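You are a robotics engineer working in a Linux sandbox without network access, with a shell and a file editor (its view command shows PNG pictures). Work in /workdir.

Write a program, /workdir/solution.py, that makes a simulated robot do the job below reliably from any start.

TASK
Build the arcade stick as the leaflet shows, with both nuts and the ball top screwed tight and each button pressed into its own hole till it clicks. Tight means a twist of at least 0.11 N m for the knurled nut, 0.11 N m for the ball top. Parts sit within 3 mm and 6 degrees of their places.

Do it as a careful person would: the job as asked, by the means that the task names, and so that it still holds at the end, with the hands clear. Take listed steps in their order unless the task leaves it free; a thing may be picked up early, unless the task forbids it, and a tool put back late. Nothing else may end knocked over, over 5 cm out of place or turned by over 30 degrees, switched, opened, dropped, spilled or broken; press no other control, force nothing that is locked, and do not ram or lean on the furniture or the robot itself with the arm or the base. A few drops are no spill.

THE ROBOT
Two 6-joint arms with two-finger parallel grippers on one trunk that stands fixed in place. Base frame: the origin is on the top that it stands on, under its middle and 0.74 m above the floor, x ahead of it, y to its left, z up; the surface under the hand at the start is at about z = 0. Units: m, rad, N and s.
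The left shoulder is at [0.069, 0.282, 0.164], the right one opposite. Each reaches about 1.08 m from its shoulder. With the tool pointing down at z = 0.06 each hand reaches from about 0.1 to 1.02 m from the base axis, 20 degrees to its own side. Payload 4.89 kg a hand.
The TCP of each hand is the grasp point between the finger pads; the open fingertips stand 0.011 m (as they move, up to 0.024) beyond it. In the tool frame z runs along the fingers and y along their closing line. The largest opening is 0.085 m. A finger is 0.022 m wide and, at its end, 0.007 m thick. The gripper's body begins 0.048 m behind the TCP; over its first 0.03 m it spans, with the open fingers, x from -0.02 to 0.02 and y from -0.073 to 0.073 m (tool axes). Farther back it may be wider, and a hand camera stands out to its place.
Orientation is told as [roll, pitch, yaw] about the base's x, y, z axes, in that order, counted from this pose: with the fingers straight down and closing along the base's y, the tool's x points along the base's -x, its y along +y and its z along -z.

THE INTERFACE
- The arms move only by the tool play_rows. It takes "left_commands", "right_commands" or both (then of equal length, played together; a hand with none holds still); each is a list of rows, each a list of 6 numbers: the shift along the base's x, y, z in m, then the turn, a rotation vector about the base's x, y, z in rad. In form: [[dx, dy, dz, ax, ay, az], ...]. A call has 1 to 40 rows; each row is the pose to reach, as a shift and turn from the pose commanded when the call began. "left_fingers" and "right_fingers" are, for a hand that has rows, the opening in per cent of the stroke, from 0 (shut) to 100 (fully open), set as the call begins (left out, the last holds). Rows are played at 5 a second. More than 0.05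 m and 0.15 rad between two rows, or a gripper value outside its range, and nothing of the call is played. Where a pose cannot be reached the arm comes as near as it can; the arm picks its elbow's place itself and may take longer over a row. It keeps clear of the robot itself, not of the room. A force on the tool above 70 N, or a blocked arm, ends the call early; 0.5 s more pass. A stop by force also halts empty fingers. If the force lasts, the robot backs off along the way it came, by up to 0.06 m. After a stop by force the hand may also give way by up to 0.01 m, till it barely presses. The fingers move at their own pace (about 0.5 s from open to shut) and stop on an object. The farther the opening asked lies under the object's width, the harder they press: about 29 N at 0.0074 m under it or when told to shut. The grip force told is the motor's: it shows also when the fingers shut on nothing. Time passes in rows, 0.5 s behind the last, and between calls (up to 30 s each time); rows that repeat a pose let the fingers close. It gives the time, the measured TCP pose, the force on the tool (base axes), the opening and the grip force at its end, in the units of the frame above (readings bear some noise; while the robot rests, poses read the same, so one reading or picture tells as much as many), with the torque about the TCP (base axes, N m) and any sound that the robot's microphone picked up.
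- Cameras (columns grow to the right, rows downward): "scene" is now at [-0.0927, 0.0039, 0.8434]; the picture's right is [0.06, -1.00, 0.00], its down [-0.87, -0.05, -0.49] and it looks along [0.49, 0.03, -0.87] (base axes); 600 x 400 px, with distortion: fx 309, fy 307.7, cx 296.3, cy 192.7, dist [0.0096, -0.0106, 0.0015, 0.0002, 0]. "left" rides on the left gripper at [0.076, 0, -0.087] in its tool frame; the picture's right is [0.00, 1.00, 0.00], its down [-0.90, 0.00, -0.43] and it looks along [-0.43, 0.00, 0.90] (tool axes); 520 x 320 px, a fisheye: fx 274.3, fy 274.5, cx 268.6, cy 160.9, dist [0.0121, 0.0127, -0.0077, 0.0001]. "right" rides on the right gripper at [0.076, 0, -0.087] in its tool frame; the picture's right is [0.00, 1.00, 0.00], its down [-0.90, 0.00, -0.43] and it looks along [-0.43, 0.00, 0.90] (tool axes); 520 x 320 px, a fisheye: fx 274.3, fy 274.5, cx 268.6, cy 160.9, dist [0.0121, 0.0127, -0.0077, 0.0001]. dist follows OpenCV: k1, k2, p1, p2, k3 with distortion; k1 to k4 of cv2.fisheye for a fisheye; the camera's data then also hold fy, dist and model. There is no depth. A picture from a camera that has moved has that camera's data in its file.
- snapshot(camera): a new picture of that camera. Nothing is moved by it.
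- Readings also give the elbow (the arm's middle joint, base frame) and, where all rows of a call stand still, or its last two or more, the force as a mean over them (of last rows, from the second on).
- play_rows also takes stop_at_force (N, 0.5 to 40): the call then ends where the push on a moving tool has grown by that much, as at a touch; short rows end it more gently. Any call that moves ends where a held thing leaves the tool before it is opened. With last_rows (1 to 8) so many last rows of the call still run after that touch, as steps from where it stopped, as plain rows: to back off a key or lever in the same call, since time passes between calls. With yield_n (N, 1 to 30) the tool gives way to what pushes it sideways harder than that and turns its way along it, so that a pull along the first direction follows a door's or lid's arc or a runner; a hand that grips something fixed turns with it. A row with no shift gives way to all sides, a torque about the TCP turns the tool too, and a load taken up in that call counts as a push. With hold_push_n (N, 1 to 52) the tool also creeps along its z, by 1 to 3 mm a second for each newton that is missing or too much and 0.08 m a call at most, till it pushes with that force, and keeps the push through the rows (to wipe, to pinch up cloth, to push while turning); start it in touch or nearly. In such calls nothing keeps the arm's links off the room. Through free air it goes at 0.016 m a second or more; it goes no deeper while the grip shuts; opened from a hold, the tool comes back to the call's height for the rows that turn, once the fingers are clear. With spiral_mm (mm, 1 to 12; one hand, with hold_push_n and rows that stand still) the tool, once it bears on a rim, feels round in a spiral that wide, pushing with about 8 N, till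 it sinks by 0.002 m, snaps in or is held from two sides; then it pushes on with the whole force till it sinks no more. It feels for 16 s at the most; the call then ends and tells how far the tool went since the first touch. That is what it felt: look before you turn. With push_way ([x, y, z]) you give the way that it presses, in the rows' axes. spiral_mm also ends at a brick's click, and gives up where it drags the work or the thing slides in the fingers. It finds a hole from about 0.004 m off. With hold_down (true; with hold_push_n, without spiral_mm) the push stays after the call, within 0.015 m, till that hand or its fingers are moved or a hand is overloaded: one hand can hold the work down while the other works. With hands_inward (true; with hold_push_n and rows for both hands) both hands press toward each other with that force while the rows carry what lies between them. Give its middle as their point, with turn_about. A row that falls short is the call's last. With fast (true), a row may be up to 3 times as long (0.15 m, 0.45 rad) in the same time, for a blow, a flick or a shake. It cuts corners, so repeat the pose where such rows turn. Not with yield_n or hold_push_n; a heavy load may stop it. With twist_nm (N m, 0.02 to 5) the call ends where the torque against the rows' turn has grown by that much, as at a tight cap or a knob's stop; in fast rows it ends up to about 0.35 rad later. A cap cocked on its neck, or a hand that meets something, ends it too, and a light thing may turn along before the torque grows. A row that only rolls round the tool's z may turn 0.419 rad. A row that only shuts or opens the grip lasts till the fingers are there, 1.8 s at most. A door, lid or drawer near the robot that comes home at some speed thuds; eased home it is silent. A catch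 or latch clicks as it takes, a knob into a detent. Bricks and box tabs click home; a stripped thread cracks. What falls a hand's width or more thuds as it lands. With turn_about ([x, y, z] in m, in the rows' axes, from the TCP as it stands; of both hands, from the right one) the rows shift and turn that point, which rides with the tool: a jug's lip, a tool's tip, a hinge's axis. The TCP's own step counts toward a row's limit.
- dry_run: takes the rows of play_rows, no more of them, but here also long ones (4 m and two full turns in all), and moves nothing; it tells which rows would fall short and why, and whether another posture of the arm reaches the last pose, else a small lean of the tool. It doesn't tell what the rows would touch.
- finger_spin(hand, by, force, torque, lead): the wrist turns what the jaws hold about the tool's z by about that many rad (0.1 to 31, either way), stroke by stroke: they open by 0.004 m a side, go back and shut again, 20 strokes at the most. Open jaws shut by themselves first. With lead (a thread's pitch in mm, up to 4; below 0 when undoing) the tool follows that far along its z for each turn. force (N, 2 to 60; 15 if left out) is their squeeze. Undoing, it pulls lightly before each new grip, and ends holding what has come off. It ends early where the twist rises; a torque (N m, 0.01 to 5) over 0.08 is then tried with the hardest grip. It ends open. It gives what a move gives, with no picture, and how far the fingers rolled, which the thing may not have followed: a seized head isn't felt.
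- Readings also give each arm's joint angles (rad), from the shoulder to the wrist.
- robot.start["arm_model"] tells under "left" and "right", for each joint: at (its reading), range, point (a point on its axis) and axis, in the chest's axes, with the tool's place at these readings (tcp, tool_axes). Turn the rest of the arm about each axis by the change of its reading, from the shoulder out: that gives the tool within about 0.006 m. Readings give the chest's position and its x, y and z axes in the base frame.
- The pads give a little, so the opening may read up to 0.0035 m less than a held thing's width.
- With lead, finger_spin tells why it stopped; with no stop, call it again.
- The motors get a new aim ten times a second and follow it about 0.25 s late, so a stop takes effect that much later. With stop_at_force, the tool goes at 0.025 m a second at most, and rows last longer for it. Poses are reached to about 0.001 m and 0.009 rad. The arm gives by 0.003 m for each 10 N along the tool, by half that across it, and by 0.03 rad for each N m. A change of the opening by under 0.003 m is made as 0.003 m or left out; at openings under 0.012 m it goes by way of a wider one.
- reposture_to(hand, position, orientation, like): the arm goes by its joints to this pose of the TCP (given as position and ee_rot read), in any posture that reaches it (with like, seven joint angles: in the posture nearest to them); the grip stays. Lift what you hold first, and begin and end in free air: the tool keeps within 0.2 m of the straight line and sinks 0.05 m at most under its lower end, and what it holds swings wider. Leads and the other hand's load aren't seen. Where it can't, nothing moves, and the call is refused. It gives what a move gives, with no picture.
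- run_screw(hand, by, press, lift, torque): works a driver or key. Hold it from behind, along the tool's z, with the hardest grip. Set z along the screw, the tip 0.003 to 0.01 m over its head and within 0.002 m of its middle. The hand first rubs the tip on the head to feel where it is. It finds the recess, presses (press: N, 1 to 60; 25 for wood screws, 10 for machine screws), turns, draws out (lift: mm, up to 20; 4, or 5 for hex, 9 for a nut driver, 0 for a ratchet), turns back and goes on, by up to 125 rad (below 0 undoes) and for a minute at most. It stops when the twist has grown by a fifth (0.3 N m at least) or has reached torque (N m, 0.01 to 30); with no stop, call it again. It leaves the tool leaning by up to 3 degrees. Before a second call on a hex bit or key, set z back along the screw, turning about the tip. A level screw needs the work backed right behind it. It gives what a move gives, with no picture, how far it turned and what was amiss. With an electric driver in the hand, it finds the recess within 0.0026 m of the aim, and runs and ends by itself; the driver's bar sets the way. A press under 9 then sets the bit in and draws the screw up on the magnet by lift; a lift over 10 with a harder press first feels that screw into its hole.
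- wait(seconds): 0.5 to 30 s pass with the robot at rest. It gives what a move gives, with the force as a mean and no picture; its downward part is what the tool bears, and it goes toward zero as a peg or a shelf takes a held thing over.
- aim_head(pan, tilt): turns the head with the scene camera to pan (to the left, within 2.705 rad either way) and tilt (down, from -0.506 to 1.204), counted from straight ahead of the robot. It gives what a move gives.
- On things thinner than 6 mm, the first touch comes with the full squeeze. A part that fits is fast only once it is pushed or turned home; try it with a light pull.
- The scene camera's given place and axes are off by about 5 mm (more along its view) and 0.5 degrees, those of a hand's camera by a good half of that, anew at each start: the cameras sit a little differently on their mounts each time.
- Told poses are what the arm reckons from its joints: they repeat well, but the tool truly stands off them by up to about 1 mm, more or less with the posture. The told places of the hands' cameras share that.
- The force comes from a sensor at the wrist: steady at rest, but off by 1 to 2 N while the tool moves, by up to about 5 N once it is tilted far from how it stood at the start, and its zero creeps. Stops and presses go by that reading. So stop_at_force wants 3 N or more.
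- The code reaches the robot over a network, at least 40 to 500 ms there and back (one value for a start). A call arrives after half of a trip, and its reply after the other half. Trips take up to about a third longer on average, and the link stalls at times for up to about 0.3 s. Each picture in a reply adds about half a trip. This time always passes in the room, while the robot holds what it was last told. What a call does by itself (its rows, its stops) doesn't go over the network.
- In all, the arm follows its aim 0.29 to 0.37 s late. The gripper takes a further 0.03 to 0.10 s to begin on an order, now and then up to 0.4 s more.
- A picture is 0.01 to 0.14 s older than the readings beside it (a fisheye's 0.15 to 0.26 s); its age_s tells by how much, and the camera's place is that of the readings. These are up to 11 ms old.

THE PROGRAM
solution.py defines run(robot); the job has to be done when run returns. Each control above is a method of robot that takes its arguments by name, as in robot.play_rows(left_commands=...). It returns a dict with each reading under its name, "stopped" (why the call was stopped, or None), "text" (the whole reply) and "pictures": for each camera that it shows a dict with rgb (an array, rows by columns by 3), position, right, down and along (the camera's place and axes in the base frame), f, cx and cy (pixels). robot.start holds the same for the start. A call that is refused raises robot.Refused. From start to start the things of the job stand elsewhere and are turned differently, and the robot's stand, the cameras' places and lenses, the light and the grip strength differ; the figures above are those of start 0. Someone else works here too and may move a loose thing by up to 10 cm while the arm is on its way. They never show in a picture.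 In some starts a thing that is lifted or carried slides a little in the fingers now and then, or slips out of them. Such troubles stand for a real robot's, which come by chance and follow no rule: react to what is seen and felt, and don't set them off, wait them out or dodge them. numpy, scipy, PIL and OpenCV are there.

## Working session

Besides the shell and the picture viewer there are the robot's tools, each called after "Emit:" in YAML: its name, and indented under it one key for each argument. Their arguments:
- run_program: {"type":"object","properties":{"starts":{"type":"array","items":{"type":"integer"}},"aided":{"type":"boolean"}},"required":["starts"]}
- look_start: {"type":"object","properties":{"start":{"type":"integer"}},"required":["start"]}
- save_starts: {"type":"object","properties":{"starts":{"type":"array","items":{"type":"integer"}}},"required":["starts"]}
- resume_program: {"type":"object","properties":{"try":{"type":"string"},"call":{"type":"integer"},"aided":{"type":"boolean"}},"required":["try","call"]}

Start 0 reads:
time: 0.0
left_position: [0.554, 0.3164, 0.2674]
left_ee_rot: [0.0, 0.0, 0.0]
left_contact_force: [0.1, 0.1, -0.2]
left_ft_torque: [-0.01, 0.01, -0.01]
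left_width: 0.0851
left_grip_force: 0.0
left_joint angles: [-0.063, 0.007, 0.0, 1.77, 1.775, 1.571, -0.063]
left_elbow: [0.063, 0.413, 0.5891]
right_position: [0.5432, -0.1406, 0.3475]
right_ee_rot: [0.002, 0.0, -0.002]
right_contact_force: [0.0, 0.2, -0.2]
right_ft_torque: [-0.03, 0.0, -0.01]
right_width: 0.0851
right_grip_force: 0.1
right_joint angles: [0.281, 0.117, 0.0, 1.445, 1.564, 1.571, 0.283]
right_elbow: [0.1061, -0.3991, 0.5858]
chest position: [-0.0001, 0.0, 0.1641]
chest axes: [[1.0, 0.0, 0.0], [0.0, 1.0, 0.0], [0.0, 0.0, 1.0]]
head pan, tilt: [0.058, 1.063]
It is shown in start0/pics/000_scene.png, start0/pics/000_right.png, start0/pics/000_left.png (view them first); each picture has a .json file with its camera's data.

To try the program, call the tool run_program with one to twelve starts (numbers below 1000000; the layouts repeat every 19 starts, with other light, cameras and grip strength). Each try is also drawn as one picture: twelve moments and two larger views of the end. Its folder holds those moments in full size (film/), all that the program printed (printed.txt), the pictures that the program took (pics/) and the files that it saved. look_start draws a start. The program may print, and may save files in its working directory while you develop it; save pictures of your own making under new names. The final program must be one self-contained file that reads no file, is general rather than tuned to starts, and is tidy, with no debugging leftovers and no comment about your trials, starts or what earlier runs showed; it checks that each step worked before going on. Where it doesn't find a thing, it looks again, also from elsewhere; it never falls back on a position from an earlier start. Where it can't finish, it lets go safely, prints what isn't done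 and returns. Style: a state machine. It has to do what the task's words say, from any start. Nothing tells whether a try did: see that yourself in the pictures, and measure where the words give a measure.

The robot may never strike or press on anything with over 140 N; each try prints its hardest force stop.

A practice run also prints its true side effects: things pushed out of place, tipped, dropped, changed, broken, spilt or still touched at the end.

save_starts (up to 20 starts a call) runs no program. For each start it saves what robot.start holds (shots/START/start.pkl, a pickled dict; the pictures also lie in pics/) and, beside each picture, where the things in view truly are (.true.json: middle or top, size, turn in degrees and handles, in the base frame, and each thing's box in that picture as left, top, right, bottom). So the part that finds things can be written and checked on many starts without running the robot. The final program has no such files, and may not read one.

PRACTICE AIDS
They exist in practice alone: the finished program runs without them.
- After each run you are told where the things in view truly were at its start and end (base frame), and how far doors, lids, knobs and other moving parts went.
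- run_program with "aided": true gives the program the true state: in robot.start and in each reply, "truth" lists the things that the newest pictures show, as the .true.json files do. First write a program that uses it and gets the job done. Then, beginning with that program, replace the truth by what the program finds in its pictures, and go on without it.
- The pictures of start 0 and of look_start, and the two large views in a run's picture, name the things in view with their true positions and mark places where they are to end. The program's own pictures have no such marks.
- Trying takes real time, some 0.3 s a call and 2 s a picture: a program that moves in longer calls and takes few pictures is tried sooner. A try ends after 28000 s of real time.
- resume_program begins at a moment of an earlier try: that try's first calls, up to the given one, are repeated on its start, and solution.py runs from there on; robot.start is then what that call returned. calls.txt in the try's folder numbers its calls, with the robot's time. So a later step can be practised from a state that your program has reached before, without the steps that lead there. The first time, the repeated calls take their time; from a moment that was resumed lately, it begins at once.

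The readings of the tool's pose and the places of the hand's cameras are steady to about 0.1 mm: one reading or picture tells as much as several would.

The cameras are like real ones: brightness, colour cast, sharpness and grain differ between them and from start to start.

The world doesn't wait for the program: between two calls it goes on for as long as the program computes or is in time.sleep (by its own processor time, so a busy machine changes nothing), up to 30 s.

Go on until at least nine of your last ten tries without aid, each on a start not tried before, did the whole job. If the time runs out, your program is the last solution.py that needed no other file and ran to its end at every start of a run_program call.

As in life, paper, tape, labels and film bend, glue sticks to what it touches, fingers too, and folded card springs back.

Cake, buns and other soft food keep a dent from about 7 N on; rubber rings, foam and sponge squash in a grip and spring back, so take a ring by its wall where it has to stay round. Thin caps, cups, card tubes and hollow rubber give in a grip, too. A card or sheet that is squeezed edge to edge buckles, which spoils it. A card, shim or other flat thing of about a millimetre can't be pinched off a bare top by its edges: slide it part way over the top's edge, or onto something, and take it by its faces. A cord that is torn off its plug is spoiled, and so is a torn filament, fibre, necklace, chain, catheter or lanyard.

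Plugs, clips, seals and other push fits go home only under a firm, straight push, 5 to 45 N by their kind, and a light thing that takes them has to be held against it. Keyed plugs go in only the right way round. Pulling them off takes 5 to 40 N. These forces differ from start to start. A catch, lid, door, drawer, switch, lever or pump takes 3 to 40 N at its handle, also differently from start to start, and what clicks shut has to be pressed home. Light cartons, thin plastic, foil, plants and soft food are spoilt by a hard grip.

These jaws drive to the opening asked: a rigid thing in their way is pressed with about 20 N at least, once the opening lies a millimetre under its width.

```bash
cd /workdir; ls -laR . | head -50; cat start0/pics/*.json; nproc; free -g; python3 -V; pip list 2>/dev/null
```

```text
.:
total 16
drwxr-xr-x  4 agent agent 4096 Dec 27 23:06 .
drwxr-xr-x 22 root  root  4096 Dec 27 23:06 ..
drwxr-xr-x  2 agent agent 4096 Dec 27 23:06 pics
drwxr-xr-x  3 agent agent 4096 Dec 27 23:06 start0

./pics:
total 8
drwxr-xr-x 2 agent agent 4096 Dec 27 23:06 .
drwxr-xr-x 4 agent agent 4096 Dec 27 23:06 ..

./start0:
total 12
drwxr-xr-x 3 agent agent 4096 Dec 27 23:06 .
drwxr-xr-x 4 agent agent 4096 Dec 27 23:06 ..
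drwxr-xr-x 2 agent agent 4096 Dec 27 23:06 pics

./start0/pics:
total 900
drwxr-xr-x 2 agent agent   4096 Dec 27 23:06 .
drwxr-xr-x 3 agent agent   4096 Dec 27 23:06 ..
-rw-r--r-- 1 agent agent    268 Jan  1  1970 000_left.json
-rw-r--r-- 1 agent agent 258717 Jan  1  1970 000_left.png
-rw-r--r-- 1 agent agent    268 Jan  1  1970 000_right.json
-rw-r--r-- 1 agent agent 282528 Jan  1  1970 000_right.png
-rw-r--r-- 1 agent agent    277 Jan  1  1970 000_scene.json
-rw-r--r-- 1 agent agent 353910 Jan  1  1970 000_scene.png
{"position": [0.4771, 0.3165, 0.3533], "right": [0.0008, 1.0, 0.0004], "down": [0.9031, -0.0008, 0.4295], "along": [0.4295, 0.0, -0.9031], "f": 274.3, "cx": 268.6, "cy": 160.9, "fy": 274.5, "dist": [0.0121, 0.0127, -0.0077, 0.0001], "model": "fisheye", "age_s": 0.185}{"position": [0.4676, -0.1403, 0.4343], "right": [0.0015, 1.0, 0.0015], "down": [0.9029, -0.0019, 0.43], "along": [0.43, 0.0007, -0.9029], "f": 274.3, "cx": 268.6, "cy": 160.9, "fy": 274.5, "dist": [0.0121, 0.0127, -0.0077, 0.0001], "model": "fisheye", "age_s": 0.203}{"position": [-0.0927, 0.0039, 0.8434], "right": [0.0573, -0.9984, 0.0], "down": [-0.8722, -0.0501, -0.4865], "along": [0.4857, 0.0279, -0.8737], "f": 309.0, "cx": 296.3, "cy": 192.7, "fy": 307.7, "dist": [0.0096, -0.0106, 0.0015, 0.0002, 0], "model": "radial", "age_s": 0.131}2
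               total        used        free      shared  buff/cache   available
Mem:               3           0           3           0           0           3
Swap:              0           0           0
Python 3.13.15
```

View /workdir/start0/pics/000_scene.png

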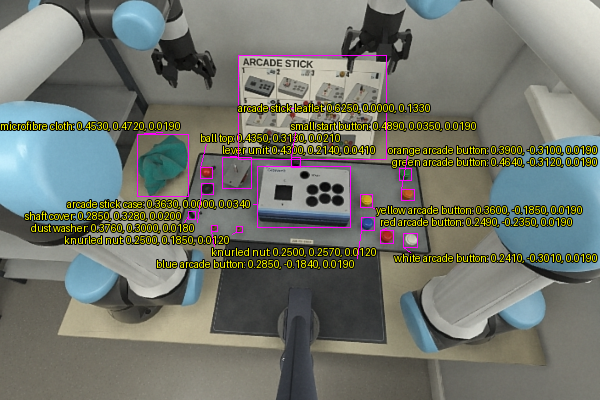

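View /workdir/start0/pics/000_right.png

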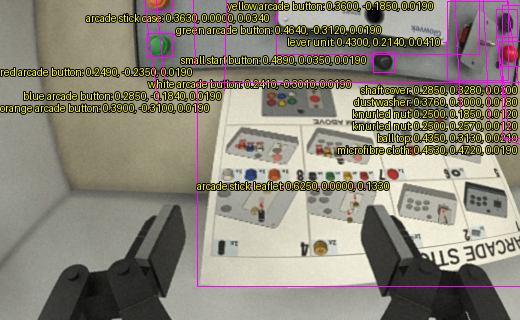

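View /workdir/start0/pics/000_left.png

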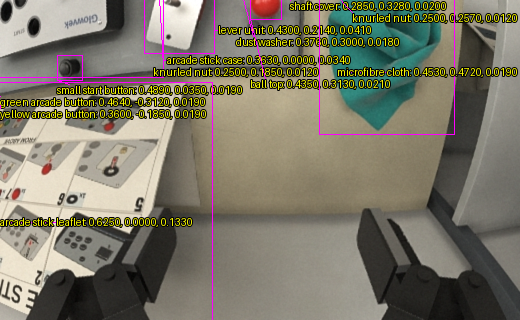

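Emit:
save_starts:
  starts: [0,1,2,3,4,5,6,7,8,9,10,11,12,13,14,15,16,17,18]

```text
shots/0: start.pkl, pics/000_scene.true.json, pics/000_right.true.json, pics/000_left.true.json
shots/1: start.pkl, pics/000_scene.true.json, pics/000_right.true.json, pics/000_left.true.json
shots/2: start.pkl, pics/000_scene.true.json, pics/000_right.true.json, pics/000_left.true.json
shots/3: start.pkl, pics/000_scene.true.json, pics/000_right.true.json, pics/000_left.true.json
shots/4: start.pkl, pics/000_scene.true.json, pics/000_right.true.json, pics/000_left.true.json
shots/5: start.pkl, pics/000_scene.true.json, pics/000_right.true.json, pics/000_left.true.json
shots/6: start.pkl, pics/000_scene.true.json, pics/000_right.true.json, pics/000_left.true.json
shots/7: start.pkl, pics/000_scene.true.json, pics/000_right.true.json, pics/000_left.true.json
shots/8: start.pkl, pics/000_scene.true.json, pics/000_right.true.json, pics/000_left.true.json
shots/9: start.pkl, pics/000_scene.true.json, pics/000_right.true.json, pics/000_left.true.json
shots/10: start.pkl, pics/000_scene.true.json, pics/000_right.true.json, pics/000_left.true.json
shots/11: start.pkl, pics/000_scene.true.json, pics/000_right.true.json, pics/000_left.true.json
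shots/12: start.pkl, pics/000_scene.true.json, pics/000_right.true.json, pics/000_left.true.json
shots/13: start.pkl, pics/000_scene.true.json, pics/000_right.true.json, pics/000_left.true.json
shots/14: start.pkl, pics/000_scene.true.json, pics/000_right.true.json, pics/000_left.true.json
shots/15: start.pkl, pics/000_scene.true.json, pics/000_right.true.json, pics/000_left.true.json
shots/16: start.pkl, pics/000_scene.true.json, pics/000_right.true.json, pics/000_left.true.json
shots/17: start.pkl, pics/000_scene.true.json, pics/000_right.true.json, pics/000_left.true.json
shots/18: start.pkl, pics/000_scene.true.json, pics/000_right.true.json, pics/000_left.true.json
```

```bash
cd /workdir; ls shots/0/pics; cat shots/0/pics/000_scene.true.json; python3 -c "
import pickle
d=pickle.load(open('shots/0/start.pkl','rb'))
for k,v in d.items():
    if k=='pictures':
        for c,p in v.items(): print(c,{a:(b if a!='rgb' else b.shape) for a,b in p.items()})
    else: print(k,':',v)
"; python3 -c "import cv2,scipy,numpy,PIL;print(cv2.__version__,scipy.__version__,numpy.__version__,PIL.__version__)"; python3 -c "import matplotlib"; python3 -c "import sklearn"; python3 -c "import torch"
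```

```text
000_left.json
000_left.png
000_left.true.json
000_right.json
000_right.png
000_right.true.json
000_scene.json
000_scene.png
000_scene.true.json
{"time_s": 0.0, "things": [{"name": "arcade stick case", "centre": [0.363, 0.0, 0.034], "size": [0.26, 0.17, 0.057], "yaw": -91.0, "tilt": 0, "foot_top_z": [0.005, 0.062], "box": [257, 166, 350, 227]}, {"name": "lever unit", "centre": [0.43, 0.214, 0.041], "size": [0.056, 0.1, 0.073], "yaw": 72.0, "tilt": 0, "foot_top_z": [0.005, 0.078], "box": [222, 157, 251, 188]}, {"name": "shaft cover", "centre": [0.285, 0.328, 0.02], "size": [0.012, 0.012, 0.03], "yaw": -167.0, "tilt": 0, "foot_top_z": [0.005, 0.036], "box": [188, 211, 195, 219]}, {"name": "dust washer", "centre": [0.376, 0.3, 0.018], "size": [0.037, 0.037, 0.002], "yaw": -91.0, "tilt": 0, "foot_top_z": [0.017, 0.019], "box": [201, 183, 213, 194]}, {"name": "knurled nut", "centre": [0.25, 0.185, 0.012], "size": [0.015, 0.015, 0.013], "yaw": -116.0, "tilt": 0, "foot_top_z": [0.005, 0.018], "box": [236, 226, 242, 232]}, {"name": "knurled nut", "centre": [0.25, 0.257, 0.012], "size": [0.015, 0.015, 0.013], "yaw": -145.0, "tilt": 0, "foot_top_z": [0.005, 0.018], "box": [211, 225, 217, 231]}, {"name": "ball top", "centre": [0.435, 0.313, 0.021], "size": [0.035, 0.035, 0.032], "yaw": -19.0, "tilt": 0, "foot_top_z": [0.005, 0.038], "box": [200, 167, 212, 178]}, {"name": "small start button", "centre": [0.489, 0.035, 0.019], "size": [0.027, 0.027, 0.028], "yaw": -68.0, "tilt": 0, "foot_top_z": [0.005, 0.033], "box": [291, 157, 300, 167]}, {"name": "green arcade button", "centre": [0.464, -0.312, 0.019], "size": [0.033, 0.033, 0.028], "yaw": 59.0, "tilt": 0, "foot_top_z": [0.005, 0.033], "box": [399, 168, 411, 180]}, {"name": "yellow arcade button", "centre": [0.36, -0.185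, 0.019], "size": [0.033, 0.033, 0.028], "yaw": -91.0, "tilt": 0, "foot_top_z": [0.005, 0.033], "box": [360, 194, 372, 207]}, {"name": "red arcade button", "centre": [0.249, -0.235, 0.019], "size": [0.033, 0.033, 0.028], "yaw": 115.0, "tilt": 0, "foot_top_z": [0.005, 0.033], "box": [380, 230, 393, 243]}, {"name": "white arcade button", "centre": [0.241, -0.301, 0.019], "size": [0.033, 0.033, 0.028], "yaw": 163.0, "tilt": 0, "foot_top_z": [0.005, 0.033], "box": [403, 233, 417, 247]}, {"name": "blue arcade button", "centre": [0.285, -0.184, 0.019], "size": [0.033, 0.033, 0.028], "yaw": -91.0, "tilt": 0, "foot_top_z": [0.005, 0.033], "box": [361, 217, 374, 230]}, {"name": "orange arcade button", "centre": [0.39, -0.31, 0.019], "size": [0.033, 0.033, 0.028], "yaw": 143.0, "tilt": 0, "foot_top_z": [0.005, 0.033], "box": [401, 189, 414, 200]}, {"name": "arcade stick leaflet", "centre": [0.625, 0.0, 0.133], "size": [0.42, 0.193, 0.265], "yaw": -90.0, "tilt": 0, "foot_top_z": [0.0, 0.265], "box": [238, 55, 386, 159]}, {"name": "microfibre cloth", "centre": [0.453, 0.472, 0.019], "corners": [[0.343, 0.473, 0.01], [0.483, 0.392, 0.001], [0.596, 0.472, 0.001], [0.443, 0.539, 0.001]], "top_z": 0.054, "own_corners": [[0.443, 0.539, 0.001], [0.343, 0.473, 0.01], [0.379, 0.451, 0.049], [0.596, 0.472, 0.001]], "lies_open": 0.28, "box": [137, 134, 188, 196]}]}stopped : None
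text : time: 0.0
left_position: [0.554, 0.3164, 0.2674]
left_ee_rot: [0.0, 0.0, 0.0]
left_contact_force: [0.1, 0.1, -0.2]
left_ft_torque: [-0.01, 0.01, -0.01]
left_width: 0.0851
left_grip_force: 0.0
left_joint angles: [-0.063, 0.007, 0.0, 1.77, 1.775, 1.571, -0.063]
left_elbow: [0.063, 0.413, 0.5891]
right_position: [0.5432, -0.1406, 0.3475]
right_ee_rot: [0.002, 0.0, -0.002]
right_contact_force: [0.0, 0.2, -0.2]
right_ft_torque: [-0.03, 0.0, -0.01]
right_width: 0.0851
right_grip_force: 0.1
right_joint angles: [0.281, 0.117, 0.0, 1.445, 1.564, 1.571, 0.283]
right_elbow: [0.1061, -0.3991, 0.5858]
chest position: [-0.0001, 0.0, 0.1641]
chest axes: [[1.0, 0.0, 0.0], [0.0, 1.0, 0.0], [0.0, 0.0, 1.0]]
head pan, tilt: [0.058, 1.063]
time : 0.0
left_position : [0.554, 0.3164, 0.2674]
left_ee_rot : [0.0, 0.0, 0.0]
left_contact_force : [0.1, 0.1, -0.2]
left_ft_torque : [-0.01, 0.01, -0.01]
left_width : 0.0851
left_grip_force : 0.0
left_joint angles : [-0.063, 0.007, 0.0, 1.77, 1.775, 1.571, -0.063]
left_elbow : [0.063, 0.413, 0.5891]
right_position : [0.5432, -0.1406, 0.3475]
right_ee_rot : [0.002, 0.0, -0.002]
right_contact_force : [0.0, 0.2, -0.2]
right_ft_torque : [-0.03, 0.0, -0.01]
right_width : 0.0851
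right_grip_force : 0.1
right_joint angles : [0.281, 0.117, 0.0, 1.445, 1.564, 1.571, 0.283]
right_elbow : [0.1061, -0.3991, 0.5858]
chest position : [-0.0001, 0.0, 0.1641]
chest axes : [[1.0, 0.0, 0.0], [0.0, 1.0, 0.0], [0.0, 0.0, 1.0]]
head pan, tilt : [0.058, 1.063]
scene {'position': array([-0.0927,  0.0039,  0.8434]), 'right': array([ 0.0573, -0.9984,  0.    ]), 'down': array([-0.8722, -0.0501, -0.4865]), 'along': array([ 0.4857,  0.0279, -0.8737]), 'f': 309.0, 'cx': 296.3, 'cy': 192.7, 'fy': 307.7, 'dist': array([ 0.0096, -0.0106,  0.0015,  0.0002,  0.    ]), 'model': 'radial', 'age_s': 0.131, 'rgb': (400, 600, 3)}
right {'position': array([ 0.4676, -0.1403,  0.4343]), 'right': array([0.0015, 1.    , 0.0015]), 'down': array([ 0.9029, -0.0019,  0.43  ]), 'along': array([ 4.300e-01,  7.000e-04, -9.029e-01]), 'f': 274.3, 'cx': 268.6, 'cy': 160.9, 'fy': 274.5, 'dist': array([ 0.0121,  0.0127, -0.0077,  0.0001]), 'model': 'fisheye', 'age_s': 0.203, 'rgb': (320, 520, 3)}
left {'position': array([0.4771, 0.3165, 0.3533]), 'right': array([8.e-04, 1.e+00, 4.e-04]), 'down': array([ 9.031e-01, -8.000e-04,  4.295e-01]), 'along': array([ 0.4295,  0.    , -0.9031]), 'f': 274.3, 'cx': 268.6, 'cy': 160.9, 'fy': 274.5, 'dist': array([ 0.0121,  0.0127, -0.0077,  0.0001]), 'model': 'fisheye', 'age_s': 0.185, 'rgb': (320, 520, 3)}
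arm_model : {'left': {'at': [-0.06196, 0.00646, 0.00017, 1.76907, 1.77587, 1.57097, -0.06213], 'range': [[-2.96706, 2.96706], [-1.65806, 1.95477], [0.0, 0.0], [0.03491, 2.86234], [-1.15192, 4.76475], [-2.96706, 2.96706], [-3.05433, 3.05433]], 'point': [[0.06, 0.42, 0.0], [0.0685, 0.2823, 0.0], [0.0685, 0.2823, 0.0], [0.0632, 0.4132, 0.425], [0.4463, 0.437, 0.3453], [0.4541, 0.3102, 0.3453], [0.554, 0.3164, 0.2453]], 'axis': [[0.0, 0.0, -1.0], [-0.0619, 0.9981, 0.0], [0.0, 0.0, 0.0], [-0.0619, 0.9981, 0.0], [0.0619, -0.9981, 0.0], [0.9981, 0.0619, 0.0003], [-0.0003, -0.0002, 1.0]], 'slides': [False, False, False, False, False, False, False], 'tcp': [0.554, 0.3164, 0.1033], 'tool_axes': [[-1.0, 0.0002, -0.0003], [0.0002, 1.0, 0.0002], [0.0003, 0.0002, -1.0]]}, 'right': {'at': [0.28187, 0.11711, 0.0, 1.44548, 1.56364, 1.5701, 0.28292], 'range': [[-2.96706, 2.96706], [-1.65806, 1.95477], [0.0, 0.0], [0.03491, 2.86234], [-1.15192, 4.76475], [-2.96706, 2.96706], [-3.05433, 3.05433]], 'point': [[0.06, -0.42, 0.0], [0.0216, -0.2874, 0.0], [0.0216, -0.2874, 0.0], [0.1058, -0.3995, 0.4221], [0.4823, -0.2905, 0.4253], [0.447, -0.1685, 0.4253], [0.5431, -0.1406, 0.3254]], 'axis': [[0.0, 0.0, 1.0], [-0.2781, 0.9606, 0.0], [0.0, 0.0, 0.0], [-0.2781, 0.9606, 0.0], [0.2781, -0.9606, 0.0], [-0.9606, -0.2781, -0.001], [0.0007, 0.0009, -1.0]], 'slides': [False, False, False, False, False, False, False], 'tcp': [0.5432, -0.1404, 0.1834], 'tool_axes': [[-1.0, 0.0011, -0.0007], [0.0011, 1.0, 0.0009], [0.0007, 0.0009, -1.0]]}}
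4.12.0 1.16.1 2.3.5 12.3.0Traceback (most recent call last):
  File "<string>", line 1, in <module>
    import matplotlib
ModuleNotFoundError: No module named 'matplotlib'
Traceback (most recent call last):
  File "<string>", line 1, in <module>
    import sklearn
ModuleNotFoundError: No module named 'sklearn'
Traceback (most recent call last):
  File "<string>", line 1, in <module>
    import torch
ModuleNotFoundError: No module named 'torch'
```

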